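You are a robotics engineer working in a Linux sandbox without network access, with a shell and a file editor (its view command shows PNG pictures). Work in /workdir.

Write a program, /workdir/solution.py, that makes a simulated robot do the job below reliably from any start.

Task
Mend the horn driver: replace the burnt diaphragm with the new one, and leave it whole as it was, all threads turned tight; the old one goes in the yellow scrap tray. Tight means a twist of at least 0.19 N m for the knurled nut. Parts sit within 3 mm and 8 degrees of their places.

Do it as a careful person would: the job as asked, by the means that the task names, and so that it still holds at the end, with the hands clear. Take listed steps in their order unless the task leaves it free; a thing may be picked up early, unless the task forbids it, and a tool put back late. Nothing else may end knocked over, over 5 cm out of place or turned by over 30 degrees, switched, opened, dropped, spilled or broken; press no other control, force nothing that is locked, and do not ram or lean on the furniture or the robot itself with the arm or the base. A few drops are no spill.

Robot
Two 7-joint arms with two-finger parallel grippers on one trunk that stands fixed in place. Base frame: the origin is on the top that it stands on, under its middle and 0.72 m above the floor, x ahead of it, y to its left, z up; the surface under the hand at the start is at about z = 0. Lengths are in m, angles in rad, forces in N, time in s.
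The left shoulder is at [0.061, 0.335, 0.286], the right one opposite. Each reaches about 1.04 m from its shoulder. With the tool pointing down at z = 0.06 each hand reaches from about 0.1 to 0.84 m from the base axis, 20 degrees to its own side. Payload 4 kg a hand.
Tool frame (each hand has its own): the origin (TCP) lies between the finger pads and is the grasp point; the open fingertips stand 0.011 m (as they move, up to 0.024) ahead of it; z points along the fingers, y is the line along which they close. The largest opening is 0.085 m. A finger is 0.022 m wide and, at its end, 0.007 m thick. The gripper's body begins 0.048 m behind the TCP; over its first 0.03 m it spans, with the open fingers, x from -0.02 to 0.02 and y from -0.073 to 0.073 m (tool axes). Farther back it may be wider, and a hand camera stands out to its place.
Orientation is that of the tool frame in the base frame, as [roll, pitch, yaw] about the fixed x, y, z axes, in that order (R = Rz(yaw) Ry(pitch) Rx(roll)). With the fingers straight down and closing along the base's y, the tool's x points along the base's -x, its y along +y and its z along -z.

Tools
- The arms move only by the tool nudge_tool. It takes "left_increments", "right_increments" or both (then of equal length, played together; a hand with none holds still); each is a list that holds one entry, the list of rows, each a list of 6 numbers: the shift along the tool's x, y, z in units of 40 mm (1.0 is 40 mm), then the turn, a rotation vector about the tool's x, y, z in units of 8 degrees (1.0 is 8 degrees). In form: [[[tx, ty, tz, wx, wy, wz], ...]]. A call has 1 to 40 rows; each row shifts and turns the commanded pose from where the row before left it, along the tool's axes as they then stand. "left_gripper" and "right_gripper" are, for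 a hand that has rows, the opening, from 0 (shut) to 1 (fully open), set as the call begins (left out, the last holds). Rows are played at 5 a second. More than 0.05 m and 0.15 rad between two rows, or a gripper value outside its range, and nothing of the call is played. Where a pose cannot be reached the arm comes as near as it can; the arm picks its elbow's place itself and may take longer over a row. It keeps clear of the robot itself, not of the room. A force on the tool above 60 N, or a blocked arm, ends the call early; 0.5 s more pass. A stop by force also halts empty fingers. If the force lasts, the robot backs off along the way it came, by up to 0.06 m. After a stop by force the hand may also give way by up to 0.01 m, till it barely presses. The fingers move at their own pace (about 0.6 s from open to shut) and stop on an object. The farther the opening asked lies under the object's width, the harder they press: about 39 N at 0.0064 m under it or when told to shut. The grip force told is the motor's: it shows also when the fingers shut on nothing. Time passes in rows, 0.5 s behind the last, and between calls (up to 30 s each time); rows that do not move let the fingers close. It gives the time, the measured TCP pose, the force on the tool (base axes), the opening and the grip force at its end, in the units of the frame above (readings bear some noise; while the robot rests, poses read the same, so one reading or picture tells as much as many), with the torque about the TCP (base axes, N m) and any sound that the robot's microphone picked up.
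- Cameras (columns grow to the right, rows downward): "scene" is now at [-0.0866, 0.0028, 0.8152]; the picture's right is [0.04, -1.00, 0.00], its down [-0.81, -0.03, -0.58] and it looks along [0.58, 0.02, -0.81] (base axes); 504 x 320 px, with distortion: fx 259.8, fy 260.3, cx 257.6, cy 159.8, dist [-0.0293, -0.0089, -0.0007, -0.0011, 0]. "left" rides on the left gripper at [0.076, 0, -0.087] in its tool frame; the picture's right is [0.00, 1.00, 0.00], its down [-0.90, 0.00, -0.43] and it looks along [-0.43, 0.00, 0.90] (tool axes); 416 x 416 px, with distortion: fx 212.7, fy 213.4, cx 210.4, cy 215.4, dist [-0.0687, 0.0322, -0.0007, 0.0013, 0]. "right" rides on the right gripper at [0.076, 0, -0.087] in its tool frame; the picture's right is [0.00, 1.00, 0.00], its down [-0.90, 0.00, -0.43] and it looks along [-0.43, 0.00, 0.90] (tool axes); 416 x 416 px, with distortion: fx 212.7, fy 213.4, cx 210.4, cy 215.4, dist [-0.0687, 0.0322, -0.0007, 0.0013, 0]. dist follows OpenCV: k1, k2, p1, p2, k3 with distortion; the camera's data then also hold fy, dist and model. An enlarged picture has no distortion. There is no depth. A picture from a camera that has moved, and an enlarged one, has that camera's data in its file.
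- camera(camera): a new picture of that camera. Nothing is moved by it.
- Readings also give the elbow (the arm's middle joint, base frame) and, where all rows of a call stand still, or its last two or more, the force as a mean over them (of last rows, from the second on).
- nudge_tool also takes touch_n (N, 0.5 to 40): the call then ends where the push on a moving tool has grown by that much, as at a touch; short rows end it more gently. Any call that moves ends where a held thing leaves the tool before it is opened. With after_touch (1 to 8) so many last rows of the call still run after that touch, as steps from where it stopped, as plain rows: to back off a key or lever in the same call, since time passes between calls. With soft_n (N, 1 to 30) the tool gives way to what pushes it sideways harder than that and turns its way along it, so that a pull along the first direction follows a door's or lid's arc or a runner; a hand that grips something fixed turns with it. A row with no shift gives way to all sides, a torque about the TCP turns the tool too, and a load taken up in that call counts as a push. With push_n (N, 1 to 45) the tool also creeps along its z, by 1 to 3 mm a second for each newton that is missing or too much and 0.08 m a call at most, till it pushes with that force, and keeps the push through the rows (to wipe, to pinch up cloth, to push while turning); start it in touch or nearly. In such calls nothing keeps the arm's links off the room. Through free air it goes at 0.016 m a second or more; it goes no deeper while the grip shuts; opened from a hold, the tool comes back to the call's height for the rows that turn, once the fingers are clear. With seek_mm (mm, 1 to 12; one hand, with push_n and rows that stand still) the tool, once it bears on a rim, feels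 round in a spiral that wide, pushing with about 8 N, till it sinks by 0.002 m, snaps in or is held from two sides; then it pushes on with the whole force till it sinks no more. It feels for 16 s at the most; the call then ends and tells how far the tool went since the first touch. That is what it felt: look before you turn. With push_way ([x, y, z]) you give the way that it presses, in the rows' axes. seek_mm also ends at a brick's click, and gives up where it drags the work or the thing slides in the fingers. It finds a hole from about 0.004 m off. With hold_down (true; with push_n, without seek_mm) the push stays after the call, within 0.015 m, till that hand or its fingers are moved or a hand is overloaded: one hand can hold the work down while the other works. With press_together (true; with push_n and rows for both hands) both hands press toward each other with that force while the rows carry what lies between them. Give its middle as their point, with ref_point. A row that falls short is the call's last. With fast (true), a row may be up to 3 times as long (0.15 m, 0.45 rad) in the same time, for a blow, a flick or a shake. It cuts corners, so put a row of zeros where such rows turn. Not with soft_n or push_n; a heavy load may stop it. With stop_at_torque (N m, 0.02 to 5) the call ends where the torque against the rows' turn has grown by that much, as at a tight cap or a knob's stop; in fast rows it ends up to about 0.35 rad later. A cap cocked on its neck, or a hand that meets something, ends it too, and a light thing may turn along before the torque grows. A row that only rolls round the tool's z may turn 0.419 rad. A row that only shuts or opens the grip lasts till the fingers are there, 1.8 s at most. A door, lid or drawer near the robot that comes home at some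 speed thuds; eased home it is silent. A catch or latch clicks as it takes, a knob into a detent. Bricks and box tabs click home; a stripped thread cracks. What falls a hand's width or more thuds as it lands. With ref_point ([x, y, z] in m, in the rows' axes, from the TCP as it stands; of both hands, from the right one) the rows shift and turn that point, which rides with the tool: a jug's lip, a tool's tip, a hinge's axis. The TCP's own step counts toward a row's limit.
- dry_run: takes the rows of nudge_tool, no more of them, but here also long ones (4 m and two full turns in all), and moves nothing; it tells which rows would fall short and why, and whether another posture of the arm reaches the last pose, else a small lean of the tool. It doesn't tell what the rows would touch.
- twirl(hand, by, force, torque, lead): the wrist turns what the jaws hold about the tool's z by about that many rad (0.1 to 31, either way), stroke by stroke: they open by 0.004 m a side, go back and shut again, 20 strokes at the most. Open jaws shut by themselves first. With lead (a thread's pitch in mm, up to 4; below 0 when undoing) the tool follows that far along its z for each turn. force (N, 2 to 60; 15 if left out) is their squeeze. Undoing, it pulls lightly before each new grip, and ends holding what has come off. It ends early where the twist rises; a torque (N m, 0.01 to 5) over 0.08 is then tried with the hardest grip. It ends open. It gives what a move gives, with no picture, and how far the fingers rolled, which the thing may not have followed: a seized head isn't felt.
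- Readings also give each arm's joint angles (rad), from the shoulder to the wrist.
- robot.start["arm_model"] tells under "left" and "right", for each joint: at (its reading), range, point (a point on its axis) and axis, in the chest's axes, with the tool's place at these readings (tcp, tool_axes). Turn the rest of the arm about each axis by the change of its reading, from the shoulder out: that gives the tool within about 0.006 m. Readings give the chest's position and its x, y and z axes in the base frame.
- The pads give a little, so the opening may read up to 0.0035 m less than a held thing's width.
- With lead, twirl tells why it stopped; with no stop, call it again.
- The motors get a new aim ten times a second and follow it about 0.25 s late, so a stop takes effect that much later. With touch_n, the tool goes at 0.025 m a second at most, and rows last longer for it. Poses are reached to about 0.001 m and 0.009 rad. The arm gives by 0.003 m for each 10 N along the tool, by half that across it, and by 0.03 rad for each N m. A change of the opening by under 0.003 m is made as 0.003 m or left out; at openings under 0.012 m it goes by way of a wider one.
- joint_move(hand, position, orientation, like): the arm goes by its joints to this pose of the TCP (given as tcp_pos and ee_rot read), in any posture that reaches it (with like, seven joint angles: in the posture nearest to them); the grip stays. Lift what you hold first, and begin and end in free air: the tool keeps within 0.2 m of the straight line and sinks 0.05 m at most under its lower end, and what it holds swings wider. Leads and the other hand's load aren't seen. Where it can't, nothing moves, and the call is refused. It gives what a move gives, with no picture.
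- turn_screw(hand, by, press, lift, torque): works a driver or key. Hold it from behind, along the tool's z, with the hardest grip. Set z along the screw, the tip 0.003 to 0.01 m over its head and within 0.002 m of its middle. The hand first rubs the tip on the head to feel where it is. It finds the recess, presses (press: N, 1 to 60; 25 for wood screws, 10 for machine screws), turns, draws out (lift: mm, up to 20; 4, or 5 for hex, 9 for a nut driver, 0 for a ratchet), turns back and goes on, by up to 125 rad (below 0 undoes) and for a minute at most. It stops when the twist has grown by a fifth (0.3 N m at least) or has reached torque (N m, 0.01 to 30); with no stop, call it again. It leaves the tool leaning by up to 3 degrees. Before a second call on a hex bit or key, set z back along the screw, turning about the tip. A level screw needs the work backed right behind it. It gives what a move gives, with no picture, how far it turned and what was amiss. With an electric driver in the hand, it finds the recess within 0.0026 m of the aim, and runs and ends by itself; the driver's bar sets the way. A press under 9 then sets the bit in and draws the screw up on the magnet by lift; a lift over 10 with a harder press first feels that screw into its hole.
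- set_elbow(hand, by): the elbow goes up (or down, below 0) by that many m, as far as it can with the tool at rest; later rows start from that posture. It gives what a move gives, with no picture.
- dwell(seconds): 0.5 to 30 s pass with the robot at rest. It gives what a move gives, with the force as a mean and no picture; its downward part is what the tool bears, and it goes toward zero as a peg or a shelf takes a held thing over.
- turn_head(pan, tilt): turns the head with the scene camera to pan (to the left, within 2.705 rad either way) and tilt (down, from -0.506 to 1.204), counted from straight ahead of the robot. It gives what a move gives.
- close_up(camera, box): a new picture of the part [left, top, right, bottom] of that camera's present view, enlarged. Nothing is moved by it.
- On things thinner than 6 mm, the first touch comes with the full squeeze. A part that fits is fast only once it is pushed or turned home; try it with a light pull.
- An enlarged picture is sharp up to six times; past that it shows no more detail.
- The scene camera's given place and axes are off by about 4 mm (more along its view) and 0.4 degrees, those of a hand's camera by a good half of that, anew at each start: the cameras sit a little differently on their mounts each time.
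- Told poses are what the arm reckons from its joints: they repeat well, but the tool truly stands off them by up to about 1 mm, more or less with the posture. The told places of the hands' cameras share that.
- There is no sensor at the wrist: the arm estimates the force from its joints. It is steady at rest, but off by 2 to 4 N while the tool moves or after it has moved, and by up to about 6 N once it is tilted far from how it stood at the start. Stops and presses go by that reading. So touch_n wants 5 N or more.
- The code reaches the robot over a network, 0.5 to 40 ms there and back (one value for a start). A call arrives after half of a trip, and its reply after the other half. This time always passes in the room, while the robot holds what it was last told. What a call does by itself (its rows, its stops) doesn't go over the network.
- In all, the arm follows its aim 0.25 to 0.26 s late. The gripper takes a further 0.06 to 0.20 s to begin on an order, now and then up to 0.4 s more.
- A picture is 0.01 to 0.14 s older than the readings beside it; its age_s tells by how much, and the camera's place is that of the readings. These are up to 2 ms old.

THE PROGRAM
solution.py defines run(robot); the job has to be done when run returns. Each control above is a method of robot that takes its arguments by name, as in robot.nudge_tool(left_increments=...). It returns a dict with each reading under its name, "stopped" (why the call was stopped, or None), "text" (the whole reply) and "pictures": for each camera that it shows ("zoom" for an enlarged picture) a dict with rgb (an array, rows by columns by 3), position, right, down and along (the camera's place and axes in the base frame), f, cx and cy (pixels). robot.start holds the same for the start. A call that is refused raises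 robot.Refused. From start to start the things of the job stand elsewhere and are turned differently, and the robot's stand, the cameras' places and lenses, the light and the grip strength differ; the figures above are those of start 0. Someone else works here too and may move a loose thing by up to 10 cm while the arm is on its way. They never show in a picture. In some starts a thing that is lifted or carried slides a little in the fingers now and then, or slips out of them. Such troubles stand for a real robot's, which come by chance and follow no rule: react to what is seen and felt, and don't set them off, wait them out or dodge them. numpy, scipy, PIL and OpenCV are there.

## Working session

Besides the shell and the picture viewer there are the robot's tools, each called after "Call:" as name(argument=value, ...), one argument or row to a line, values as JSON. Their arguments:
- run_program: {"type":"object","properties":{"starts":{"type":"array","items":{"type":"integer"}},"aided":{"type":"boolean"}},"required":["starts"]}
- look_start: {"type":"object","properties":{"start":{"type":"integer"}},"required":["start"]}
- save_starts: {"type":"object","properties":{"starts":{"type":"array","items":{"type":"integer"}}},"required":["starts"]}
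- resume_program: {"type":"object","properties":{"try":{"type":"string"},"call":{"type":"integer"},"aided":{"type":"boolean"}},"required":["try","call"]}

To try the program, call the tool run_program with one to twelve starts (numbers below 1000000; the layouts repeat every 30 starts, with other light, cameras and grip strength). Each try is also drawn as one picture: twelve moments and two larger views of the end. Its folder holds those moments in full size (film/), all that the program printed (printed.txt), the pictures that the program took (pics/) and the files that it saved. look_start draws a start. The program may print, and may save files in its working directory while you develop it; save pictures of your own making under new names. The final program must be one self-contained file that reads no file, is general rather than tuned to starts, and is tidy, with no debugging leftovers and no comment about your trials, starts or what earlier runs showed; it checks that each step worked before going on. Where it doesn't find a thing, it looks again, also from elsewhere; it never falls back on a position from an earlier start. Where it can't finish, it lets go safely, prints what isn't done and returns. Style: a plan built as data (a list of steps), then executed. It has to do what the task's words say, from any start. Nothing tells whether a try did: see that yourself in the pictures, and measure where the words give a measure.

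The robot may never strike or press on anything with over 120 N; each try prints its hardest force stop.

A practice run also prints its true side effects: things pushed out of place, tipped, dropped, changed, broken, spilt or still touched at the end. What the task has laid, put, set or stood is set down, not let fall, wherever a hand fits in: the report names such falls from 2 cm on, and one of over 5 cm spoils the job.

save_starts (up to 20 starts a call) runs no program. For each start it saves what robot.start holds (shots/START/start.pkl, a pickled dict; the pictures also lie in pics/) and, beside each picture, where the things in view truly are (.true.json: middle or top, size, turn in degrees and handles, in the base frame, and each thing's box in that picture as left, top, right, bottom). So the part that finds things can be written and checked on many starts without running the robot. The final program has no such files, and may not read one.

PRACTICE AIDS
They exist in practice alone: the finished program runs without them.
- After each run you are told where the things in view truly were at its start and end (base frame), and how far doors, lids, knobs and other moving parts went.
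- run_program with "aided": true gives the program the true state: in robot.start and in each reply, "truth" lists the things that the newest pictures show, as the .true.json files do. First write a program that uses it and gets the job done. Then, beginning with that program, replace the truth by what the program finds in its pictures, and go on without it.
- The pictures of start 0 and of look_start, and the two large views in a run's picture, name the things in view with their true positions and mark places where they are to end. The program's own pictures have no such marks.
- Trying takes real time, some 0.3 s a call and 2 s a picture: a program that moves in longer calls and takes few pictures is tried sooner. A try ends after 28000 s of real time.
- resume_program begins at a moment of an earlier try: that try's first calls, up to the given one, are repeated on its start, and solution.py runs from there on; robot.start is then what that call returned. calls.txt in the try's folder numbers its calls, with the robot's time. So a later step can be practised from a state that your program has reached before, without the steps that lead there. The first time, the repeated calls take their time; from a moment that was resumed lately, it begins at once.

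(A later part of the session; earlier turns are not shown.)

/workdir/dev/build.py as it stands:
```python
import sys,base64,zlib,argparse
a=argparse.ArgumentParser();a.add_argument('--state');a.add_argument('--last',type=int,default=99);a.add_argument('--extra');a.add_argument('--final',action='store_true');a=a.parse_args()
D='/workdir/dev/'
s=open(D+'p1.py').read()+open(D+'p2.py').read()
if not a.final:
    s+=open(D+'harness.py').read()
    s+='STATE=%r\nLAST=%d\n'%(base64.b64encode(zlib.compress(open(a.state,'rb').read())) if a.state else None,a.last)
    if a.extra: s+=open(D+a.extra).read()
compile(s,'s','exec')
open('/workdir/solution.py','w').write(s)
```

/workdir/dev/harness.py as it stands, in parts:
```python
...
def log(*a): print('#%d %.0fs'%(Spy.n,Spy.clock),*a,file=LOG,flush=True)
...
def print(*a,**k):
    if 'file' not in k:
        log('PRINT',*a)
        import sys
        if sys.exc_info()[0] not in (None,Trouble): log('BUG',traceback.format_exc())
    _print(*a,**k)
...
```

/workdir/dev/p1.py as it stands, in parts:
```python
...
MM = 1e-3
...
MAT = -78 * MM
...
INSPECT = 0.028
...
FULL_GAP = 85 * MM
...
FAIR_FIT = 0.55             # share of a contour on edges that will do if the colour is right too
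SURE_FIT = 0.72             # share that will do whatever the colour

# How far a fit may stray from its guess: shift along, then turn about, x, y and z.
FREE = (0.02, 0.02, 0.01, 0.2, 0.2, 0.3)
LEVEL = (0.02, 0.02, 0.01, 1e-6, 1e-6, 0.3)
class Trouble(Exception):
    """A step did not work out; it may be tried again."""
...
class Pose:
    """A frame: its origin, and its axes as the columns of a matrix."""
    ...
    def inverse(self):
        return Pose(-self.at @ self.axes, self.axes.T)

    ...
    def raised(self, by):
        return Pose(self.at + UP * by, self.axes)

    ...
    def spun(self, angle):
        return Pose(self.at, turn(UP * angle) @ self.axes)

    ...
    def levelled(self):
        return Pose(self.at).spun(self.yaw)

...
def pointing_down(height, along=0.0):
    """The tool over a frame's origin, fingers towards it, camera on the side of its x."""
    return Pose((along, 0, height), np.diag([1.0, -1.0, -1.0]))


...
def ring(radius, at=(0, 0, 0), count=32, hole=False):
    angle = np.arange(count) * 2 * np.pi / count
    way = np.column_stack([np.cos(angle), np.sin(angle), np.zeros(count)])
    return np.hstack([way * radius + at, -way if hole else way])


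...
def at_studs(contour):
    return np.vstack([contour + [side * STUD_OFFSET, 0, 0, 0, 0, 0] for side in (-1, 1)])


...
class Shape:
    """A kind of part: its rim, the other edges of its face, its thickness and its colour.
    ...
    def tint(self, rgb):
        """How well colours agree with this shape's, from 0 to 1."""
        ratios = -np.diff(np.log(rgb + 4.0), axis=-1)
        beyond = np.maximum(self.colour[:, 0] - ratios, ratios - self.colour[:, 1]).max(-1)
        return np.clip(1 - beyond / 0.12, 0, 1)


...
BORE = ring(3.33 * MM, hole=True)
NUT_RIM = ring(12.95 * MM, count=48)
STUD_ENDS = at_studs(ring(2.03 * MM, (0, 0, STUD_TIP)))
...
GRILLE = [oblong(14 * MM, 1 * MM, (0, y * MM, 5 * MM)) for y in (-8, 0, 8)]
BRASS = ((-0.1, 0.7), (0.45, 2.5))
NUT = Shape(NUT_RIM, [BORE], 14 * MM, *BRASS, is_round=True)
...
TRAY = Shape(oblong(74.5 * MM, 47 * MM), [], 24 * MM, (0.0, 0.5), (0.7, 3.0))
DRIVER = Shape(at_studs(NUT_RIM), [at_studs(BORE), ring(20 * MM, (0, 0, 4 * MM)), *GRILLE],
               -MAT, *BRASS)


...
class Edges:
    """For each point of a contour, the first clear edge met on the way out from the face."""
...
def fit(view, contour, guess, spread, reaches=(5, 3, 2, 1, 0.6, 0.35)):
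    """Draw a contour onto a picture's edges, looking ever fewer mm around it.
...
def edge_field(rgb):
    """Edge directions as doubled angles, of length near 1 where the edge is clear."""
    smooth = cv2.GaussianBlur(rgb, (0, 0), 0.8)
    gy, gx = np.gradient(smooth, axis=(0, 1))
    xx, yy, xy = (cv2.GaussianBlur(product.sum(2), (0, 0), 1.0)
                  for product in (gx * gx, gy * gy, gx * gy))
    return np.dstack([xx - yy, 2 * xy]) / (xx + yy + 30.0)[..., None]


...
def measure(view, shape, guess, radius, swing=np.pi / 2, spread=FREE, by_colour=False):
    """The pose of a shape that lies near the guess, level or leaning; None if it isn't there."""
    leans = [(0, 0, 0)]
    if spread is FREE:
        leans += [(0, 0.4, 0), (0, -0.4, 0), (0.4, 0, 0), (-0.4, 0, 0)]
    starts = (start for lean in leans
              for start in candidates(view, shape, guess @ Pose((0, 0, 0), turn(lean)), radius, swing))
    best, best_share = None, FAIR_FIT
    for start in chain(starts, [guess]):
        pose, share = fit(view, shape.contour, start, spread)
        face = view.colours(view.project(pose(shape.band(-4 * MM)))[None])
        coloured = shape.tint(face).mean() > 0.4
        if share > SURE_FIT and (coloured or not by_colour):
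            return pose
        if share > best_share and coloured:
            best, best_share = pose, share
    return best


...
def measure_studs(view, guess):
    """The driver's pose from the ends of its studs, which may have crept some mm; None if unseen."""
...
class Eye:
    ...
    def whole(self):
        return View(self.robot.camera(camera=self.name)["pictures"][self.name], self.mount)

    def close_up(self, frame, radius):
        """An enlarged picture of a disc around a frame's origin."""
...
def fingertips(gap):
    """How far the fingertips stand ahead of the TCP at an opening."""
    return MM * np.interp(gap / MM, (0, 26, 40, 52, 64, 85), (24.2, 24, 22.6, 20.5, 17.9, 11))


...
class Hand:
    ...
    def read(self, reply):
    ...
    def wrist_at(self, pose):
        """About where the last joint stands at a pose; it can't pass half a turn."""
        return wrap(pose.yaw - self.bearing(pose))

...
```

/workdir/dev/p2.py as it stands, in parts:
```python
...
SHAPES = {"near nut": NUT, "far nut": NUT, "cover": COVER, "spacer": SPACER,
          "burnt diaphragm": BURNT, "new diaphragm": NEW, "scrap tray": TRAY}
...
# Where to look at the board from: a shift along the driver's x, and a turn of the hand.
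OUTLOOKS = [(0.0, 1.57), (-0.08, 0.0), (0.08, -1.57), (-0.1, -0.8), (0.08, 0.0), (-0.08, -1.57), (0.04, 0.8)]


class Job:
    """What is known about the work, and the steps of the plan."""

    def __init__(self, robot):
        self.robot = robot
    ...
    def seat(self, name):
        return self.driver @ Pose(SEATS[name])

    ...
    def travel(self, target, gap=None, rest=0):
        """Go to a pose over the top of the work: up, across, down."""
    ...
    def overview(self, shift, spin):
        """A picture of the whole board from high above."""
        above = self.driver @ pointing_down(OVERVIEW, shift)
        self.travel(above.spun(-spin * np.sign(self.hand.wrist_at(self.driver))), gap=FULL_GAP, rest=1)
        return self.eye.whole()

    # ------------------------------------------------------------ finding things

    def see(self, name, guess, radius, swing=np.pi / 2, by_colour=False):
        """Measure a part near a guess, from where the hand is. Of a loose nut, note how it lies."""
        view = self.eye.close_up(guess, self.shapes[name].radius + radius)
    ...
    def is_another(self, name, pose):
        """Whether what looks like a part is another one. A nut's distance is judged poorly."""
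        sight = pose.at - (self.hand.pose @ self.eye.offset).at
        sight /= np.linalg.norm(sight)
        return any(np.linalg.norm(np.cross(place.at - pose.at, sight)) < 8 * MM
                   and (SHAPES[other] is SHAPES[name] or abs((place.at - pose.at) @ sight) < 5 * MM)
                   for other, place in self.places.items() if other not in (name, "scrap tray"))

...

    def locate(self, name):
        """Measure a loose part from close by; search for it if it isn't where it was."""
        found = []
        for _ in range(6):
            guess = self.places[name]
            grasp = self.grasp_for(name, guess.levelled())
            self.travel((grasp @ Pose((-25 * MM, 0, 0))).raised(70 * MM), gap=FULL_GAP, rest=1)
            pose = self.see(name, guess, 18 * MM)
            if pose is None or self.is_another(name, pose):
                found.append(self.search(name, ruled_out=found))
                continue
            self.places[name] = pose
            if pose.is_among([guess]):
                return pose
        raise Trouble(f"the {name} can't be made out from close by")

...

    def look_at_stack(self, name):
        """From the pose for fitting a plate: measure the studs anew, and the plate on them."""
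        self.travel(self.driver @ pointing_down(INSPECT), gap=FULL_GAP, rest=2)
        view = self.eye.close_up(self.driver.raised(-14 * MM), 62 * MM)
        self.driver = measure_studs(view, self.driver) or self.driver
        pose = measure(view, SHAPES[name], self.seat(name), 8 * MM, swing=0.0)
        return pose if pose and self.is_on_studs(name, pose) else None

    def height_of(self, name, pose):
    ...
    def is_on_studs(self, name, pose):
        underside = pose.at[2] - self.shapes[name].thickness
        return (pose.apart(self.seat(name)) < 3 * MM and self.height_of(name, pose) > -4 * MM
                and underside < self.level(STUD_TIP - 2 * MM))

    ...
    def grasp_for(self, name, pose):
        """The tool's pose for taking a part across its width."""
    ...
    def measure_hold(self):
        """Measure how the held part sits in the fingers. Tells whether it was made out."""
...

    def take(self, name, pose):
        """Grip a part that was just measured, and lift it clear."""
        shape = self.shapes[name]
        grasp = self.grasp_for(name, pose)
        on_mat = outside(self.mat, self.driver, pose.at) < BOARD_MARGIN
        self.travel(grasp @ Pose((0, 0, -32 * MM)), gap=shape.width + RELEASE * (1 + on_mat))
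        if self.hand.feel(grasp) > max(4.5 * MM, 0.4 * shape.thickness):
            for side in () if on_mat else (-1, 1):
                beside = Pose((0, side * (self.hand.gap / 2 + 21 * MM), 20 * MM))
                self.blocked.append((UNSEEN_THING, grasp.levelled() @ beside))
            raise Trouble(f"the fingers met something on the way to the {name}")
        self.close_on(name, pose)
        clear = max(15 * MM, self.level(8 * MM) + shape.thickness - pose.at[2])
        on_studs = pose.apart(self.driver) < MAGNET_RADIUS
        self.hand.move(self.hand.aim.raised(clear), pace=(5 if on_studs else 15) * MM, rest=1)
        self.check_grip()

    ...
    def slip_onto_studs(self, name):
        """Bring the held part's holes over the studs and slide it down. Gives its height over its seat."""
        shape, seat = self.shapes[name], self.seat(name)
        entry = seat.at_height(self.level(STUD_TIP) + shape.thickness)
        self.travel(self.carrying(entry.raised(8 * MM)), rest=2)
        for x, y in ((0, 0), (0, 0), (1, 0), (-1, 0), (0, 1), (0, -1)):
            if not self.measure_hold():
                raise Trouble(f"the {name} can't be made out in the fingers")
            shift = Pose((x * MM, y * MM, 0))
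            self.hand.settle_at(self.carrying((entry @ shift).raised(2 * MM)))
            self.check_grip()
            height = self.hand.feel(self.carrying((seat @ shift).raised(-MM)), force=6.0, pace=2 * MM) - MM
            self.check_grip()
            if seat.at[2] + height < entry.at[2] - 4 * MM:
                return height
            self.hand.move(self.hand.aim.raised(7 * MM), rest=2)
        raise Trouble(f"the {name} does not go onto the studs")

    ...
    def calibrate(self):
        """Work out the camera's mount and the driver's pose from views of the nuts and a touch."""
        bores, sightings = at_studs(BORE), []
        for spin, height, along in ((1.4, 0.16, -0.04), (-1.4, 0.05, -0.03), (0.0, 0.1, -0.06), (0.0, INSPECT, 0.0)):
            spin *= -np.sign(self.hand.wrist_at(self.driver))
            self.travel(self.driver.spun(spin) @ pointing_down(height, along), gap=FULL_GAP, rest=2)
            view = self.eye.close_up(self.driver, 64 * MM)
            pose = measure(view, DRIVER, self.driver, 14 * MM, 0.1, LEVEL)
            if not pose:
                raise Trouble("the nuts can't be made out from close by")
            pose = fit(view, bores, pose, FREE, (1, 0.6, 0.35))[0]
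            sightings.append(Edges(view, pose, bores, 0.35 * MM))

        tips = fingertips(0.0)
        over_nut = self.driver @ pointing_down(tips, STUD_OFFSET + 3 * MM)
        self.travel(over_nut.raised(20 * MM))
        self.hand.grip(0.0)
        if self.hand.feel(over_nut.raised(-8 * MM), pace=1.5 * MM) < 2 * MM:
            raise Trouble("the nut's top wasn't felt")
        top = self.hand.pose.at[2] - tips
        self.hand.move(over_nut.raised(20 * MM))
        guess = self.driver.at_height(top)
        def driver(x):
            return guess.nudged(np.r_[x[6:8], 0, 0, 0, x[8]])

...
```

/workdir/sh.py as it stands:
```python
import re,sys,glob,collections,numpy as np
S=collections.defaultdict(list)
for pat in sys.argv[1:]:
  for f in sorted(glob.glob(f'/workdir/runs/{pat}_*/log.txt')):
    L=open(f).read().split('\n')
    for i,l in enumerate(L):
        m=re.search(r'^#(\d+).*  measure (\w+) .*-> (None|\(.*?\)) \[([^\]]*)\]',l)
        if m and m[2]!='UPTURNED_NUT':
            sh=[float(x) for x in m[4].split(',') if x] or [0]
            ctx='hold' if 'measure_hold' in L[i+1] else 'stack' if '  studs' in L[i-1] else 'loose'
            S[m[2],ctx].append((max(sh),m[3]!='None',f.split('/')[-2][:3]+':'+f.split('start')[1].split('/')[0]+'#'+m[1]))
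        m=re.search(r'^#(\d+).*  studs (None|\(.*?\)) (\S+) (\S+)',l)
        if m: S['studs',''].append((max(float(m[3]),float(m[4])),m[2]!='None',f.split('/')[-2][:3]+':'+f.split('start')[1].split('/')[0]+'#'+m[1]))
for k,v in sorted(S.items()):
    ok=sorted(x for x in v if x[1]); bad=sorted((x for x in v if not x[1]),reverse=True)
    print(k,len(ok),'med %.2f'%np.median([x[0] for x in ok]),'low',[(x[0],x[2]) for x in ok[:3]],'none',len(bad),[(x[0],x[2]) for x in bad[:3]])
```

View /tmp/a.png

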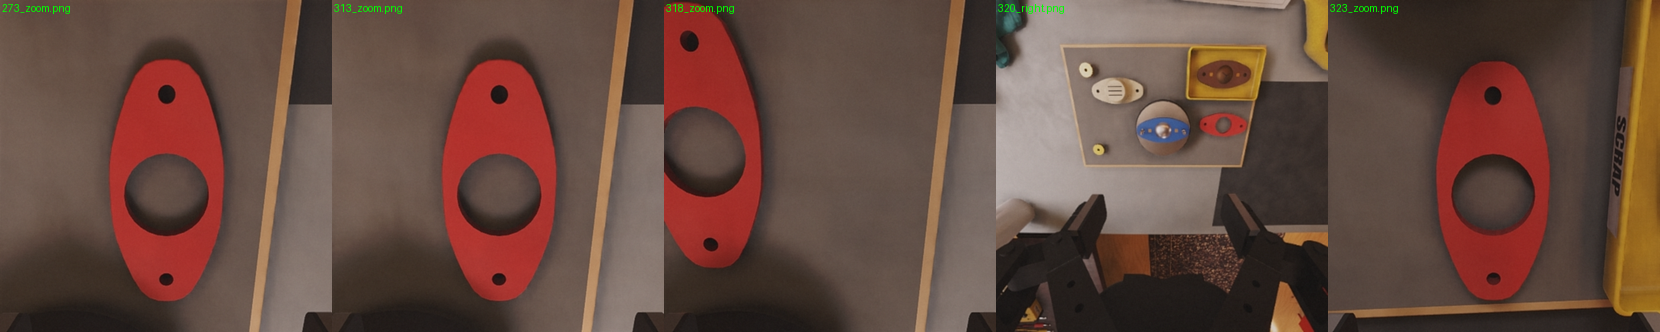

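```bash
cd /workdir/dev; python3 - <<'EOF'
def sub(s,a,b):
    assert s.count(a)==1,(s.count(a),a)
    return s.replace(a,b)
s=open('p1.py').read()
s=sub(s,'''SURE_FIT = 0.72             # share that will do whatever the colour
''','''GOOD_FIT = 0.65             # share that will do whatever the colour, as in glare
SURE_FIT = 0.72             # share at which no better fit is looked for
''')
s=sub(s,'''        coloured = shape.tint(face).mean() > 0.4
        if share > SURE_FIT and (coloured or not by_colour):
            return pose
        if share > best_share and coloured:
''','''        credible = shape.tint(face).mean() > 0.4 or (share > GOOD_FIT and not by_colour)
        if credible and share > SURE_FIT:
            return pose
        if credible and share > best_share:
''')
s=sub(s,'''DRIVER = Shape(at_studs(NUT_RIM), [at_studs(BORE), ring(20 * MM, (0, 0, 4 * MM)), *GRILLE],
               -MAT, *BRASS)
''','''NUT_PAIR = Shape(at_studs(NUT_RIM), [BORES], NUT.thickness, *BRASS)
DRIVER = Shape(NUT_PAIR.rim, [BORES, ring(20 * MM, (0, 0, 4 * MM)), *GRILLE], -MAT, *BRASS)
''')
s=sub(s,'''NUT_RIM = ring(''','''BORES = at_studs(BORE)
NUT_RIM = ring(''')
s=sub(s,'''    xx, yy, xy = (cv2.GaussianBlur(product.sum(2), (0, 0), 1.0)
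                  for product in (gx * gx, gy * gy, gx * gy))
''','''    xx, yy, xy = (cv2.GaussianBlur(term.sum(2), (0, 0), 1.0) for term in (gx * gx, gy * gy, gx * gy))
''')
open('p1.py','w').write(s)

s=open('p2.py').read()
s=sub(s,'''(-0.08, -1.57), (0.04, 0.8)]
''','''(-0.08, -1.57), (0.04, 0.8)]

# Where to look at the driver from: a turn of the hand, its height, and a shift along its x.
FITTING_OUTLOOK = (0.0, INSPECT, 0.0)
SIDE_OUTLOOK = (1.4, 0.16, -0.04)
CLOSE_OUTLOOKS = [FITTING_OUTLOOK, (0.0, 0.1, -0.06), (-1.4, 0.05, -0.03)]
''')
s=sub(s,'''        return self.eye.whole()

''','''        return self.eye.whole()

    def over_driver(self, spin, height, along):
        return self.driver.spun(-spin * np.sign(self.hand.wrist_at(self.driver))) @ pointing_down(height, along)

''')
s=sub(s,'''    def locate(self, name):
''','''    def look_closely(self, name, guess):
        """Measure a loose part from over its grasp, or else from higher up and nearer to the driver."""
        near = (self.grasp_for(name, guess.levelled()) @ Pose((-25 * MM, 0, 0))).raised(70 * MM)
        for tool in (near, Pose((near.at + self.driver.at) / 2, near.axes).raised(70 * MM)):
            self.travel(tool, gap=FULL_GAP, rest=1)
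            pose = self.see(name, guess, 18 * MM)
            if pose and not self.is_another(name, pose):
                return pose
        return None

    def locate(self, name):
''')
s=sub(s,'''            grasp = self.grasp_for(name, guess.levelled())
            self.travel((grasp @ Pose((-25 * MM, 0, 0))).raised(70 * MM), gap=FULL_GAP, rest=1)
            pose = self.see(name, guess, 18 * MM)
            if pose is None or self.is_another(name, pose):
''','''            pose = self.look_closely(name, guess)
            if pose is None:
''')
s=sub(s,'''    def look_at_stack(self, name):
        """From the pose for fitting a plate: measure the studs anew, and the plate on them."""
        self.travel(self.driver @ pointing_down(INSPECT), gap=FULL_GAP, rest=2)
        view = self.eye.close_up(self.driver.raised(-14 * MM), 62 * MM)
        self.driver = measure_studs(view, self.driver) or self.driver
        pose = measure(view, SHAPES[name], self.seat(name), 8 * MM, swing=0.0)
        return pose if pose and self.is_on_studs(name, pose) else None
''','''    def sight_nuts(self, spin, height, along):
        """The edges of the nuts' bores, from an outlook or from a little way off it."""
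        for rise in (0.0, 0.03, 0.06):
            self.travel(self.over_driver(spin, height + rise, along - rise / 2), gap=FULL_GAP, rest=2)
            view = self.eye.close_up(self.driver, 64 * MM)
            pose = measure(view, NUT_PAIR, self.driver, 14 * MM, 0.1, LEVEL)
            if pose:
                return Edges(view, fit(view, BORES, pose, FREE, (1, 0.6, 0.35))[0], BORES, 0.35 * MM)
        raise Trouble("the nuts can't be made out from close by")

    def look_at_stack(self, name):
        """Measure the studs anew, and a part on them. None if no outlook shows it there."""
        for outlook in CLOSE_OUTLOOKS:
            self.travel(self.over_driver(*outlook), gap=FULL_GAP, rest=2)
            view = self.eye.close_up(self.driver.raised(-14 * MM), 62 * MM)
            if outlook is FITTING_OUTLOOK:
                self.driver = measure_studs(view, self.driver) or self.driver
            pose = measure(view, SHAPES[name], self.seat(name), 8 * MM, swing=0.0)
            if pose and self.is_on_studs(name, pose):
                return pose
        return None
''')
s=sub(s,'''            if not self.measure_hold():
                raise Trouble(f"the {name} can't be made out in the fingers")
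''','''            if not self.measure_hold():
                self.measure_hold_elsewhere()
''')
s=sub(s,'''    def take(self, name, pose):
''','''    def measure_hold_elsewhere(self):
        """Turn the held part into another light, measure it there, and come back."""
        where = self.hand.aim @ self.hold
        self.travel(self.over_driver(*SIDE_OUTLOOK), rest=2)
        if not self.measure_hold():
            raise Trouble(f"the {self.held} can't be made out in the fingers")
        self.travel(where @ self.hold.inverse(), rest=2)

    def take(self, name, pose):
''')
a=s.index('        bores, sightings = at_studs(BORE), []'); b=s.index('        tips = fingertips(0.0)')
s=s[:a]+'''        sightings = [self.sight_nuts(*outlook) for outlook in (SIDE_OUTLOOK, *CLOSE_OUTLOOKS[::-1])]
'''+s[b:]
open('p2.py','w').write(s)
EOF
cat > x6.py <<'EOF'
# exercise the second looks: the first look of each kind is made to fail
_mh=Job.measure_hold; _sos=Job.slip_onto_studs; _las=Job.look_at_stack; _lc=Job.look_closely; _m2=measure; _sn=Job.sight_nuts; _see=Job.see
BLIND=[0]; BLIND2=[0]; CNT=[0]
def measure(*a,**k):
    if BLIND[0]: BLIND[0]-=1; log('  (blind)'); return None
    return _m2(*a,**k)
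def see(s,*a,**k):
    if BLIND2[0]: BLIND2[0]-=1; log('  (blind)'); return None
    return _see(s,*a,**k)
def sos(s,n): BLIND2[0]=2; return _sos(s,n)
def las(s,n): CNT[0]+=1; BLIND[0]=1+CNT[0]%2; return _las(s,n)
def lc(s,*a): BLIND2[0]=1; return _lc(s,*a)
def sn(s,*a): CNT[0]+=1; BLIND[0]=1+CNT[0]%2; return _sn(s,*a)
Job.slip_onto_studs=sos; Job.look_at_stack=las; Job.look_closely=lc; Job.sight_nuts=sn; Job.see=see
EOF
python3 build.py --extra x6.py
```

```text
(no output)
```

Call:
run_program(
  starts=[8417,20014,20035],
)

```text
start 8417: the program ran to its end; ended at 968 s after 608 calls; force stops 0; side effects: none; picture: runs/026_start8417/film.png
truly, at the start (base frame, m): diaphragm middle [0.361, -0.087, 0.019], turned 120.0 degrees; fibre spacer middle [0.515, -0.07, 0.064], turned 0.0 degrees; driver cover middle [0.515, -0.07, 0.081], turned 0.0 degrees; knurled nut middle [0.472, -0.07, 0.083], turned 0.0 degrees; knurled nut middle [0.558, -0.07, 0.083], turned 0.0 degrees; burnt diaphragm middle [0.515, -0.07, 0.059], turned 0.0 degrees; yellow scrap tray top [0.64, 0.038, 0.016], turned 0.0 degrees; driver leaflet middle [0.517, 0.266, 0.133], turned -4.0 degrees; driver magnet middle [0.515, -0.07, 0.051], turned 0.0 degrees; teal t-shirt middle [0.138, 0.162, 0.026], its own corners (two of the hem, then the upper outer ends) [[0.19, 0.268, 0.002], [0.095, 0.174, 0.002], [0.126, 0.171, 0.006], [0.227, 0.206, 0.001]], the middle of its top edge [0.123, 0.096, 0.004], 22% lying open; driver job board middle [0.515, -0.04, 0.006], turned 0.0 degrees; scrap tray middle [0.64, 0.038, 0.024], turned 0.0 degrees
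truly, at the end (base frame, m): diaphragm middle [0.515, -0.069, 0.059], turned 0.0 degrees; fibre spacer middle [0.513, -0.069, 0.064], turned -1.0 degrees; driver cover middle [0.513, -0.069, 0.081], turned -1.0 degrees; knurled nut middle [0.471, -0.069, 0.083], turned 13.0 degrees; knurled nut middle [0.557, -0.07, 0.083], turned 12.0 degrees; burnt diaphragm middle [0.642, 0.04, 0.023], turned 0.0 degrees; yellow scrap tray top [0.64, 0.038, 0.016], turned 0.0 degrees; driver magnet middle [0.514, -0.07, 0.051], turned -1.0 degrees; driver job board middle [0.515, -0.04, 0.006], turned 0.0 degrees; scrap tray middle [0.64, 0.038, 0.024], turned 0.0 degrees; driver leaflet middle [0.517, 0.266, 0.133], turned -4.0 degrees
finished; real 1539

start 20014: the program ran to its end; ended at 957 s after 589 calls; force stops 0; side effects: none; picture: runs/026_start20014/film.png
truly, at the start (base frame, m): diaphragm middle [0.227, 0.13, 0.019], turned 45.0 degrees; fibre spacer middle [0.23, -0.015, 0.064], turned -90.0 degrees; driver cover middle [0.23, -0.015, 0.081], turned -90.0 degrees; knurled nut middle [0.23, 0.028, 0.083], turned -90.0 degrees; knurled nut middle [0.23, -0.058, 0.083], turned -90.0 degrees; burnt diaphragm middle [0.23, -0.015, 0.059], turned -90.0 degrees; yellow scrap tray top [0.338, -0.14, 0.016], turned -90.0 degrees; driver leaflet middle [0.586, -0.071, 0.133], turned -89.0 degrees; yellow duster middle [0.401, -0.411, 0.017], its own corners [[0.402, -0.505, 0.001], [0.387, -0.399, 0.001], [0.468, -0.315, 0.001], [0.467, -0.492, 0.001]], 30% lying open; scrap tray middle [0.338, -0.14, 0.024], turned -90.0 degrees; teal t-shirt middle [0.462, 0.362, 0.026], its own corners (two of the hem, then the upper outer ends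) [[0.568, 0.31, 0.002], [0.474, 0.405, 0.002], [0.471, 0.374, 0.006], [0.506, 0.273, 0.001]], the middle of its top edge [0.396, 0.377, 0.004], 22% lying open; driver magnet middle [0.23, -0.015, 0.051], turned -90.0 degrees; driver job board middle [0.26, -0.015, 0.006], turned -90.0 degrees
truly, at the end (base frame, m): diaphragm middle [0.23, -0.015, 0.059], turned 89.0 degrees; fibre spacer middle [0.23, -0.016, 0.064], turned -91.0 degrees; driver cover middle [0.23, -0.016, 0.081], turned -91.0 degrees; knurled nut middle [0.23, 0.028, 0.083], turned -109.0 degrees; knurled nut middle [0.229, -0.058, 0.083], turned -104.0 degrees; burnt diaphragm middle [0.339, -0.142, 0.023], turned -90.0 degrees; yellow scrap tray top [0.338, -0.14, 0.016], turned -90.0 degrees; driver magnet middle [0.23, -0.015, 0.051], turned -91.0 degrees; driver job board middle [0.26, -0.015, 0.006], turned -90.0 degrees; scrap tray middle [0.338, -0.14, 0.024], turned -90.0 degrees; driver leaflet middle [0.586, -0.071, 0.133], turned -89.0 degrees; teal t-shirt middle [0.462, 0.362, 0.026], its own corners (two of the hem, then the upper outer ends) [[0.568, 0.31, 0.002], [0.474, 0.405, 0.002], [0.471, 0.374, 0.006], [0.506, 0.273, 0.001]], the middle of its top edge [0.396, 0.377, 0.004], 22% lying open
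lay_aside near nut: the near nut is not in the fingers
put_on spacer: the spacer is not in the fingers
finished; real 1539

start 20035: the program ran to its end; ended at 1047 s after 635 calls; force stops 0; side effects: none; picture: runs/026_start20035/film.png
truly, at the start (base frame, m): diaphragm middle [0.422, 0.095, 0.013], turned -84.0 degrees; fibre spacer middle [0.23, -0.015, 0.064], turned -90.0 degrees; driver cover middle [0.23, -0.015, 0.081], turned -90.0 degrees; knurled nut middle [0.23, 0.028, 0.083], turned -90.0 degrees; knurled nut middle [0.23, -0.058, 0.083], turned -90.0 degrees; burnt diaphragm middle [0.23, -0.015, 0.059], turned -90.0 degrees; yellow scrap tray top [0.338, -0.14, 0.016], turned -90.0 degrees; yellow duster middle [0.401, -0.411, 0.017], its own corners [[0.402, -0.505, 0.001], [0.387, -0.399, 0.001], [0.468, -0.315, 0.001], [0.467, -0.492, 0.001]], 30% lying open; scrap tray middle [0.338, -0.14, 0.024], turned -90.0 degrees; driver leaflet middle [0.582, -0.028, 0.133], turned -90.0 degrees; driver magnet middle [0.23, -0.015, 0.051], turned -90.0 degrees; driver job board middle [0.26, -0.015, 0.006], turned -90.0 degrees; teal t-shirt middle [0.462, 0.362, 0.026], its own corners (two of the hem, then the upper outer ends) [[0.568, 0.31, 0.002], [0.474, 0.405, 0.002], [0.471, 0.374, 0.006], [0.506, 0.273, 0.001]], the middle of its top edge [0.396, 0.377, 0.004], 22% lying open
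truly, at the end (base frame, m): diaphragm middle [0.229, -0.016, 0.059], turned -90.0 degrees; fibre spacer middle [0.229, -0.017, 0.064], turned -90.0 degrees; driver cover middle [0.229, -0.017, 0.081], turned -90.0 degrees; knurled nut middle [0.23, 0.027, 0.083], turned -78.0 degrees; knurled nut middle [0.229, -0.059, 0.083], turned 136.0 degrees; burnt diaphragm middle [0.34, -0.142, 0.023], turned -90.0 degrees; yellow scrap tray top [0.338, -0.14, 0.016], turned -90.0 degrees; driver magnet middle [0.229, -0.016, 0.051], turned -90.0 degrees; driver job board middle [0.26, -0.015, 0.006], turned -90.0 degrees; scrap tray middle [0.338, -0.14, 0.024], turned -90.0 degrees; driver leaflet middle [0.582, -0.028, 0.133], turned -90.0 degrees; teal t-shirt middle [0.462, 0.362, 0.026], its own corners (two of the hem, then the upper outer ends) [[0.568, 0.31, 0.002], [0.474, 0.405, 0.002], [0.471, 0.374, 0.006], [0.506, 0.273, 0.001]], the middle of its top edge [0.396, 0.377, 0.004], 22% lying open
put_on new diaphragm: the fingers met something on the way to the new diaphragm
put_on new diaphragm: the fingers met something on the way to the new diaphragm
put_on cover: the cover is not in the fingers
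finished; real 1513
```

```bash
cd /workdir; python3 sh.py 026 | cut -c1-230; f=runs/026_start20035/log.txt; n=$(grep -n "STEP tighten \['far" $f | cut -d: -f1); sed -n "$n,\$p" $f | grep -v "blind\|  ! " | cut -c1-235 | head -42; grep -h "slip_onto_studs" runs/026_*/log.txt | cut -c1-80 | tr '\n' ';'
```

```text
('BURNT', 'hold') 6 med 0.84 low [(0.81, '026:20035#271'), (0.82, '026:20035#273'), (0.84, '026:20014#269')] none 0 []
('BURNT', 'loose') 6 med 0.86 low [(0.73, '026:20014#264'), (0.76, '026:8417#286'), (0.79, '026:20035#265')] none 0 []
('COVER', 'hold') 12 med 0.74 low [(0.66, '026:8417#358'), (0.67, '026:8417#253'), (0.69, '026:8417#251')] none 0 []
('COVER', 'loose') 13 med 0.91 low [(0.77, '026:8417#246'), (0.78, '026:20035#225'), (0.8, '026:20014#224')] none 0 []
('DRIVER', 'loose') 6 med 0.92 low [(0.82, '026:20035#5'), (0.85, '026:20014#5'), (0.89, '026:8417#12')] none 6 [(0.43, '026:8417#5'), (0.42, '026:8417#7'), (0.38, '026:8417#6')]
('NEW', 'hold') 6 med 0.83 low [(0.82, '026:20014#288'), (0.82, '026:20014#291'), (0.83, '026:20035#323')] none 0 []
('NEW', 'loose') 15 med 0.94 low [(0.85, '026:20014#300'), (0.85, '026:8417#325'), (0.86, '026:20035#318')] none 0 []
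('NUT', 'hold') 23 med 0.90 low [(0.66, '026:8417#467'), (0.69, '026:20035#407'), (0.8, '026:8417#470')] none 0 []
('NUT', 'loose') 36 med 0.98 low [(0.89, '026:8417#565'), (0.9, '026:8417#583'), (0.93, '026:8417#140')] none 0 []
('NUT_PAIR', 'loose') 12 med 0.92 low [(0.84, '026:20014#22'), (0.88, '026:20014#36'), (0.89, '026:20035#22')] none 0 []
('SPACER', 'hold') 12 med 0.88 low [(0.81, '026:20035#347'), (0.85, '026:8417#269'), (0.86, '026:8417#336')] none 0 []
('SPACER', 'loose') 13 med 1.00 low [(0.79, '026:8417#347'), (0.82, '026:20035#365'), (0.86, '026:20014#331')] none 0 []
('studs', '') 42 med 0.97 low [(0.78, '026:20014#220'), (0.84, '026:20014#327'), (0.88, '026:20014#353')] none 0 []
#586 985s STEP tighten ['far nut'] real 1429
#587 987s     play 7 85.0 {'fast': True} True (228.9 -16.8 116.5 y89.9 t-0.1,-0.1) gap85.0 [-0.2  0.7  0.3] [-0.11 -0.06  0.16] F0.1  q7 0.65 [ 0.12 -0.17  0.67]
#588 987s   studs (229.1 -16.7 89.2 y89.7 t0.0,0.0) 0.98 0.98
#589 989s     play 7 85.0 {'fast': True} True (228.6 -76.8 188.5 y89.5 t0.0,-0.0) gap85.0 [1.3 1.8 0.1] [-0.51  0.31 -0.09] F0.1  q7 0.65 [ 0.09 -0.27  0.7 ]
#591 991s     play 9 85.0 {'fast': True} True (257.9 -21.3 139.1 y169.9 t-0.2,0.1) gap85.0 [-0.1 -1.4  0.2] [ 0.12 -0.25 -0.13] F0.0  q7 1.75 [ 0.19 -0.23  0.67]
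#592 991s   measure NUT (229.4 26.3 89.2 y89.7 t0.0,0.0) -> (229.5 26.5 90.0 y89.7 t0.3,-0.1) [0.97]  cpu0.0
#593 994s     play 8 30.9 {'fast': True} True (229.4 25.8 127.3 y89.6 t-0.2,0.2) gap31.6 [ 2.9 -1.1  2.7] [0.24 0.29 0.16] F0.0  q7 0.81 [ 0.07 -0.13  0.66]
#594 996s     play 7 None {'touch_n': 7.0} True (229.3 26.0 101.6 y89.7 t-0.2,0.2) gap31.6 [ 1.  -1.3  2.2] [0.23 0.29 0.14] F0.0  q7 0.85 [ 0.08 -0.12  0.65]
#594 996s   feel (229.4 26.3 102.2 y89.7 t-0.0,-0.0) -> -0.0005989575934763666 
#595 997s     play 3 30.9 {'fast': True} True (229.5 26.6 101.8 y123.6 t0.3,0.1) gap31.6 [1.1 0.9 2.2] [-0.14  0.23  0.09] F0.1  q7 1.09 [ 0.14 -0.15  0.66]
#596 998s     play 1 17.9  True (229.5 26.5 101.6 y123.6 t0.3,0.1) gap25.7 [0.2 0.5 2.1] [-0.08  0.08  0.11] F36.1  q7 1.09 [ 0.14 -0.15  0.66]
#597 1000s     play 12 None {'stop_at_torque': 0.28} False (229.8 25.9 101.8 y116.9 t0.2,-0.0) gap25.4 [ 1.8 -1.3  0.5] [-0.07  0.01 -0.14] F34.7 stopped in row 3 (right hand): the torque grew by the amount asked; th q7 0.99 [ 0.14 -0.
#597 1000s   nut_binds far nut -> True 
#598 1001s     play 2 30.9 {'fast': True} True (229.5 26.5 102.8 y123.7 t0.2,0.0) gap31.2 [2.5 0.  1.6] [-0.15  0.31  0.15] F0.1  q7 1.08 [ 0.14 -0.15  0.66]
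#599 1002s     play 1 17.9  True (229.6 26.7 102.0 y123.7 t0.2,0.0) gap25.7 [2.2 0.1 1.7] [-0.13  0.32  0.02] F36.2  q7 1.08 [ 0.14 -0.15  0.66]
#600 1003s     play 12 None {'stop_at_torque': 0.28} False (229.6 26.7 102.0 y116.4 t0.1,-0.1) gap25.4 [ 2.2 -1.1  0.8] [ 0.02  0.17 -0.08] F35.0 stopped in row 3 (right hand): the torque grew by the amount asked; th q7 0.98 [ 0.14 -0.
#600 1003s   nut_binds far nut -> True 
#601 1004s     play 2 30.9 {'fast': True} True (229.6 26.6 101.8 y123.7 t0.1,0.0) gap31.2 [ 0.8 -2.5  0.8] [ 0.23 -0.02  0.06] F0.0  q7 1.07 [ 0.14 -0.15  0.66]
#602 1005s     play 1 17.9  True (229.6 26.6 101.9 y123.7 t0.2,-0.1) gap25.7 [ 2.9 -2.4  0.8] [ 0.22 -0.03  0.11] F36.0  q7 1.07 [ 0.14 -0.15  0.66]
#603 1006s     play 12 None {'stop_at_torque': 0.28} False (229.5 27.0 101.9 y115.4 t0.1,-0.1) gap25.4 [ 1.9 -0.6  3.1] [ 0.04  0.2  -0.03] F35.1 stopped in row 3 (right hand): the torque grew by the amount asked; th q7 0.95 [ 0.14 -0.
#603 1006s   nut_binds far nut -> True 
#604 1008s     play 2 30.9 {'fast': True} True (229.1 27.0 101.7 y123.7 t0.1,-0.0) gap31.2 [0.8 1.6 0.8] [-0.18 -0.02  0.03] F0.1  q7 1.06 [ 0.14 -0.15  0.66]
#605 1010s     play 4 17.9 {'fast': True} True (229.1 25.9 102.9 y56.3 t0.0,-0.0) gap25.4 [ 1.9 -2.5  2.9] [0.18 0.16 0.38] F34.4  q7 0.54 [ 0.02 -0.08  0.62]
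#606 1011s     play 5 30.9 {'fast': True} True (229.5 26.5 127.8 y89.9 t0.1,0.1) gap31.2 [0.4 0.7 1.2] [-0.32 -0.04 -0.02] F0.0  q7 0.75 [ 0.08 -0.14  0.66]
#607 1014s     play 7 85.0 {'fast': True} True (229.2 -17.1 117.6 y89.8 t0.1,-0.0) gap84.6 [ 0.6 -1.6  1.5] [0.31 0.08 0.11] F0.1  q7 0.80 [ 0.09 -0.16  0.67]
#608 1014s   studs (229.2 -16.7 89.2 y89.7 t0.0,0.0) 0.94 0.94
#609 1016s     play 7 85.0 {'fast': True} True (228.8 -76.4 189.0 y89.8 t0.1,0.1) gap84.6 [1.2 0.1 0.9] [0.08 0.16 0.1 ] F0.0  q7 0.72 [ 0.07 -0.26  0.7 ]
#610 1016s   measure NUT (229.5 26.3 89.2 y89.7 t0.0,0.0) -> (229.3 26.1 89.9 y89.7 t-0.1,-0.4) [0.99]  cpu0.0
#610 1016s STATE 13 call 610
#610 1016s STEP tighten ['near nut'] real 1471
#611 1018s     play 7 85.0 {'fast': True} True (228.7 -16.5 117.3 y89.8 t0.1,-0.0) gap84.6 [ 0.8 -0.1  1. ] [ 0.03 -0.22  0.08] F0.1  q7 0.81 [ 0.09 -0.16  0.67]
#612 1018s   studs (229.0 -16.6 89.2 y89.7 t0.0,0.0) 0.98 0.98
#613 1020s     play 7 85.0 {'fast': True} True (228.3 -76.4 189.0 y89.8 t0.1,0.1) gap84.6 [0.8 0.3 0.7] [-0.04  0.15 -0.06] F0.2  q7 0.72 [ 0.07 -0.26  0.7 ]
#615 1022s     play 9 85.0 {'fast': True} True (259.0 -21.8 139.0 y169.8 t-0.0,-0.2) gap84.6 [ 2.9 -1.9  0.9] [0.19 0.4  0.09] F0.0  q7 1.82 [ 0.18 -0.22  0.68]
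#616 1022s   measure NUT (228.7 -59.6 89.2 y89.7 t0.0,0.0) -> (229.0 -59.5 90.2 y89.7 t0.1,-0.4) [0.99]  cpu0.0
#617 1025s     play 8 30.9 {'fast': True} True (228.0 -60.2 127.2 y89.4 t0.0,0.1) gap31.2 [ 1.7 -1.   0.4] [0.29 0.16 0.08] F0.0  q7 0.71 [ 0.11 -0.21  0.69]
#618 1027s     play 7 None {'touch_n': 7.0} True (228.3 -59.9 101.8 y89.5 t0.0,0.1) gap31.2 [1.9 0.9 1.2] [-0.16  0.26  0.07] F0.1  q7 0.74 [ 0.12 -0.19  0.68]
#618 1027s   feel (228.7 -59.6 102.2 y89.7 t-0.0,-0.0) -> -0.00039355797141004447 
#619 1028s     play 3 30.9 {'fast': True} True (228.2 -59.7 102.1 y123.9 t-0.2,-0.0) gap31.2 [0.  0.2 1.9] [-0.04 -0.08  0.02] F0.1  q7 1.01 [ 0.17 -0.22  0.68]
#620 1029s     play 1 17.9  True (229.1 -59.2 102.4 y123.2 t-0.1,0.0) gap25.4 [2.8 1.  0.6] [-0.25 -0.05  0.19] F31.2  q7 1.00 [ 0.17 -0.22  0.68]
#621 1030s     play 12 None {'stop_at_torque': 0.28} False (228.7 -58.7 102.4 y119.3 t0.0,0.1) gap25.4 [ 0.5 -1.  -0.7] [ 0.06 -0.38 -0.02] F31.5 stopped in row 3 (right hand): the torque grew by the amount asked; th q7 0.93 [ 0.17 -0.
#621 1030s   nut_binds near nut -> True 
#294 471s   slip_onto_studs new diaphragm -> -4.846125604942111e-05 ;#323 516s   slip_onto_studs spacer -> 0.0005745437968994863 ;#349 555s   slip_onto_studs cover -> 0.0008671923737341286 ;#370 587s   slip_onto_studs far nut -> 0.006477906876664787 ;#462 751s   slip_onto_studs near nut -> 0.006462050420375199 ;#333 561s   slip_onto_studs new diaphragm -> -9.183779029790762e-05 ;#357 595s   slip_onto_studs spacer -> 0.0007573252391909512 ;#393 647s   slip_onto_studs cover -> 0.0010822041121709403 ;#415 679s   slip_onto_studs far nut -> 0.0066959301951747645 ;#513 855s   slip_onto_studs near nut -> 0.0063541467903041405 ;#319 491s   slip_onto_studs new diaphragm -> 3.143139063890876e-05 ;#339 522s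   slip_onto_studs spacer -> 0.0005670208088393476 ;#361 555s   slip_onto_studs cover -> -8.651342391564247e-06 ;#382 586s   slip_onto_studs far nut -> 0.006464899292299544 ;#478 757s   slip_onto_studs near nut -> 0.007106264133917029 ;
```

```bash
cd /workdir; f=runs/026_start20035/log.txt; a=$(grep -n "STEP put_on \['new" $f | cut -d: -f1); b=$(grep -n "STEP put_on \['spacer" $f | cut -d: -f1); sed -n "$a,${b}p" $f | grep -v "blind\|  ! " | cut -c1-200 | head -45
```

```text
#282 452s STEP put_on ['new diaphragm'] real 682
#283 455s     play 13 85.0 {'fast': True} True (425.0 68.9 91.7 y96.4 t0.1,0.0) gap85.0 [1.5 1.4 2.4] [-0.37  0.14  0.11] F0.0  q7 1.04 [ 0.23 -0.09  0.59]
#284 457s     play 8 85.0 {'fast': True} True (328.6 26.2 161.5 y96.4 t0.2,0.0) gap85.0 [ 1.3 -0.7  1.2] [-0.08  0.12  0.08] F0.2  q7 0.93 [ 0.15 -0.15  0.66]
#285 457s   measure NEW (423.0 94.2 10.3 y96.3 t13.2,-0.9) -> (424.2 94.4 7.5 y97.0 t0.1,-0.6) [0.97]  cpu0.2
#286 460s     play 8 34.0 {'fast': True} True (423.8 94.0 54.6 y52.1 t-0.3,0.1) gap34.3 [-2.3 -0.3 -0.6] [ 0.03 -0.58 -0.03] F0.0  q7 0.38 [ 0.21 -0.04  0.55]
#287 463s     play 16 None {'touch_n': 5.0} False (423.8 94.1 36.9 y52.2 t-0.3,0.1) gap34.3 [ 1.2 -1.2  1.1] [-0.02  0.14  0.06] F0.1 stopped in row 11 (right hand): the force on the tool changed by a
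#287 463s   feel (424.2 94.4 24.7 y52.0 t0.0,0.0) -> 0.012207845058610117 
#288 466s     play 14 None {'touch_n': 12.0} True (439.6 82.1 63.7 y52.1 t-0.3,0.2) gap34.3 [0.6 0.1 0. ] [-0.09 -0.11  0.15] F0.1  q7 0.40 [ 0.22 -0.05  0.55]
#288 466s   push_clear new diaphragm (424.2 94.4 7.5 y97.0 t0.1,-0.6) -> None 
#289 470s     play 11 85.0 {'fast': True} True (442.9 57.5 90.4 y96.8 t-0.1,-0.2) gap85.0 [0.3 0.  0.3] [-0.2   0.04  0.1 ] F0.0  q7 1.09 [ 0.24 -0.09  0.58]
#290 472s     play 8 85.0 {'fast': True} True (336.1 20.7 159.8 y97.1 t-0.0,-0.1) gap85.0 [ 2.5 -0.6  0.5] [0.18 0.35 0.03] F0.1  q7 0.96 [ 0.15 -0.15  0.66]
#291 472s   measure NEW (440.0 82.1 7.5 y97.0 t0.1,-0.6) -> (424.0 94.4 7.4 y97.1 t0.1,-0.7) [0.94]  cpu0.2
#292 474s     play 8 85.0 {'fast': True} True (426.9 69.3 90.0 y97.1 t-0.1,-0.1) gap85.0 [ 1.4 -2.1  1. ] [0.21 0.19 0.06] F0.1  q7 1.06 [ 0.23 -0.09  0.58]
#293 476s     play 8 85.0 {'fast': True} True (327.6 26.9 159.2 y97.2 t-0.0,-0.1) gap85.0 [ 1.9 -0.3 -0.6] [ 0.08  0.25 -0.08] F0.1  q7 0.94 [ 0.15 -0.15  0.66]
#294 476s   measure NEW (424.0 94.4 7.4 y97.1 t0.1,-0.7) -> (424.2 94.3 7.2 y97.0 t0.0,-0.4) [0.95]  cpu0.1
#295 479s     play 8 56.6 {'fast': True} True (424.6 95.0 52.2 y97.1 t0.0,-0.1) gap56.6 [ 1.  -2.5  0.2] [ 0.36  0.08 -0.04] F0.1  q7 1.04 [ 0.23 -0.06  0.56]
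#296 481s     play 9 None {'touch_n': 7.0} False (424.3 94.4 31.2 y97.2 t-0.1,-0.1) gap56.6 [ 1.7 -0.2  2. ] [0.04 0.18 0.17] F0.1 stopped in row 8 (right hand): the force on the tool changed by as mu
#296 481s   feel (424.2 94.3 19.8 y97.0 t-0.0,0.0) -> 0.011393495713821953 
#296 481s PRINT put_on new diaphragm: the fingers met something on the way to the new diaphragm
#297 482s     play 3 61.6  True (424.0 94.2 60.9 y97.1 t-0.1,-0.1) gap61.2 [0.4 1.  0.2] [-0.19  0.07 -0.14] F0.1  q7 1.03 [ 0.23 -0.06  0.56]
#298 485s     play 8 85.0 {'fast': True} True (427.1 69.3 89.8 y96.7 t0.1,0.1) gap85.0 [ 2.4 -1.1  0.4] [0.1  0.34 0.2 ] F0.1  q7 1.05 [ 0.23 -0.09  0.59]
#299 487s     play 8 85.0 {'fast': True} True (327.6 26.6 159.8 y96.7 t0.2,0.1) gap85.0 [ 0.2  1.6 -0.4] [-0.15 -0.1  -0.03] F0.1  q7 0.93 [ 0.15 -0.15  0.66]
#300 487s   measure NEW (424.2 94.3 7.2 y97.0 t0.0,-0.4) -> (423.9 94.3 7.2 y97.0 t0.1,-0.4) [0.94]  cpu0.1
#301 491s     play 11 34.0 {'fast': True} True (424.2 94.3 55.2 y7.0 t0.1,-0.0) gap33.9 [3.  2.  1.4] [-0.42  0.51  0.01] F0.1  q7 -0.31 [ 0.19 -0.02  0.54]
#302 494s     play 16 None {'touch_n': 5.0} False (424.4 94.7 30.8 y7.0 t0.1,-0.0) gap33.9 [-0.6  0.2  0.6] [-0.26 -0.14  0.26] F0.1 stopped in row 16 (right hand): the force on the tool changed by as
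#302 494s   feel (423.9 94.3 24.4 y7.0 t0.0,0.0) -> 0.006382194330445824 
#303 499s     play 23 None {'touch_n': 12.0} True (431.4 34.7 57.7 y7.0 t0.2,0.1) gap33.9 [ 2.7 -0.8 -1. ] [-0.02  0.27  0.08] F0.0  q7 -0.19 [ 0.2  -0.05  0.56]
#303 499s   push_clear new diaphragm (423.9 94.3 7.2 y97.0 t0.1,-0.4) -> None 
#304 503s     play 14 85.0 {'fast': True} True (434.2 9.9 90.0 y97.2 t-0.1,-0.3) gap85.0 [1.4 0.6 1.2] [-0.06  0.    0.24] F0.0  q7 1.15 [ 0.23 -0.12  0.6 ]
#305 506s     play 8 85.0 {'fast': True} True (331.3 -3.3 159.2 y97.2 t-0.0,-0.2) gap85.0 [ 1.  -1.3  0.9] [0.17 0.04 0.13] F0.1  q7 0.98 [ 0.15 -0.17  0.66]
#306 506s   measure NEW (431.2 34.8 7.2 y97.0 t0.1,-0.4) -> (430.8 36.9 7.6 y96.9 t0.4,-0.4) [0.89]  cpu0.2
#307 508s     play 8 56.6 {'fast': True} True (431.0 37.5 52.5 y96.7 t-0.1,0.1) gap56.6 [0.2 1.  1.7] [-0.22 -0.02  0.14] F0.0  q7 1.11 [ 0.25 -0.09  0.58]
#308 511s     play 9 None {'touch_n': 7.0} False (431.3 37.0 25.5 y96.7 t-0.2,0.1) gap56.6 [ 2.  -1.6  3.1] [0.29 0.07 0.15] F0.1 stopped in row 9 (right hand): the force on the tool changed by as muc
#308 511s   feel (430.8 36.9 20.2 y96.9 t-0.0,0.0) -> 0.005297711807112012 
#308 511s PRINT put_on new diaphragm: the fingers met something on the way to the new diaphragm
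#309 512s     play 3 61.6  True (431.2 37.0 55.4 y96.7 t-0.2,0.1) gap61.2 [ 2.6 -0.5  0.5] [-0.16  0.31  0.01] F0.1  q7 1.10 [ 0.25 -0.1   0.58]
#310 514s     play 8 85.0 {'fast': True} True (434.1 11.8 89.8 y96.7 t-0.2,0.1) gap85.0 [ 0.  -0.5 -0.3] [ 0.04 -0.16  0.11] F0.1  q7 1.13 [ 0.24 -0.12  0.6 ]
#311 517s     play 8 85.0 {'fast': True} True (331.5 -2.0 159.4 y97.0 t0.1,0.1) gap85.0 [2.2 0.7 0.2] [0.   0.28 0.15] F0.1  q7 0.97 [ 0.15 -0.17  0.66]
#312 517s   measure NEW (430.8 36.9 7.6 y96.9 t0.4,-0.4) -> (431.1 36.9 7.7 y96.9 t0.2,-0.3) [0.92]  cpu0.2
#313 520s     play 11 34.0 {'fast': True} True (431.2 37.2 56.2 y6.8 t-0.1,0.1) gap34.3 [0.8 0.1 2. ] [-0.07  0.12  0.07] F0.0  q7 -0.21 [ 0.2  -0.05  0.56]
#314 524s     play 16 None {'touch_n': 5.0} False (431.2 37.2 30.6 y6.9 t-0.0,0.1) gap34.3 [ 0.9 -1.2  1.6] [0.03 0.13 0.03] F0.0 stopped in row 16 (right hand): the force on the tool changed by as mu
#314 524s   feel (431.1 36.9 24.9 y6.9 t0.0,0.0) -> 0.005685846751248554 
#315 530s     play 23 None {'touch_n': 12.0} True (438.5 -22.3 57.1 y6.9 t-0.0,0.2) gap34.3 [ 1.4  0.7 -0.2] [0.02 0.07 0.09] F0.1  q7 -0.09 [ 0.22 -0.08  0.58]
#315 530s   push_clear new diaphragm (431.1 36.9 7.7 y96.9 t0.2,-0.3) -> None 
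#316 533s     play 14 85.0 {'fast': True} True (440.9 -47.8 90.1 y97.0 t0.1,0.0) gap84.6 [ 0.3 -0.9  0.2] [0.03 0.12 0.22] F0.1  q7 1.21 [ 0.25 -0.16  0.62]
```

```bash
cd /workdir/dev; cp p1.py p1_v4.py; cp p2.py p2_v4.py; python3 build.py --final; awk 'length>120' ../solution.py; python3 -m pyflakes ../solution.py 2>&1 | head; python3 - <<'EOF'
import re,collections
s=open('/workdir/solution.py').read()
names=set(re.findall(r'def (\w+)',s))|set(re.findall(r'^([A-Z_]+) =',s,re.M))
print([n for n in names if len(re.findall(r'\b'+n+r'\b',s))<2])
print([x%30 for x in (30000,31051,32133,33214,34326,35437,36518,37603,38714,39826,40912,42023)])
EOF
```

```text
python3.13: No module named pyflakes
['__matmul__', '__call__']
[0, 1, 3, 4, 6, 7, 8, 13, 14, 16, 22, 23]
```

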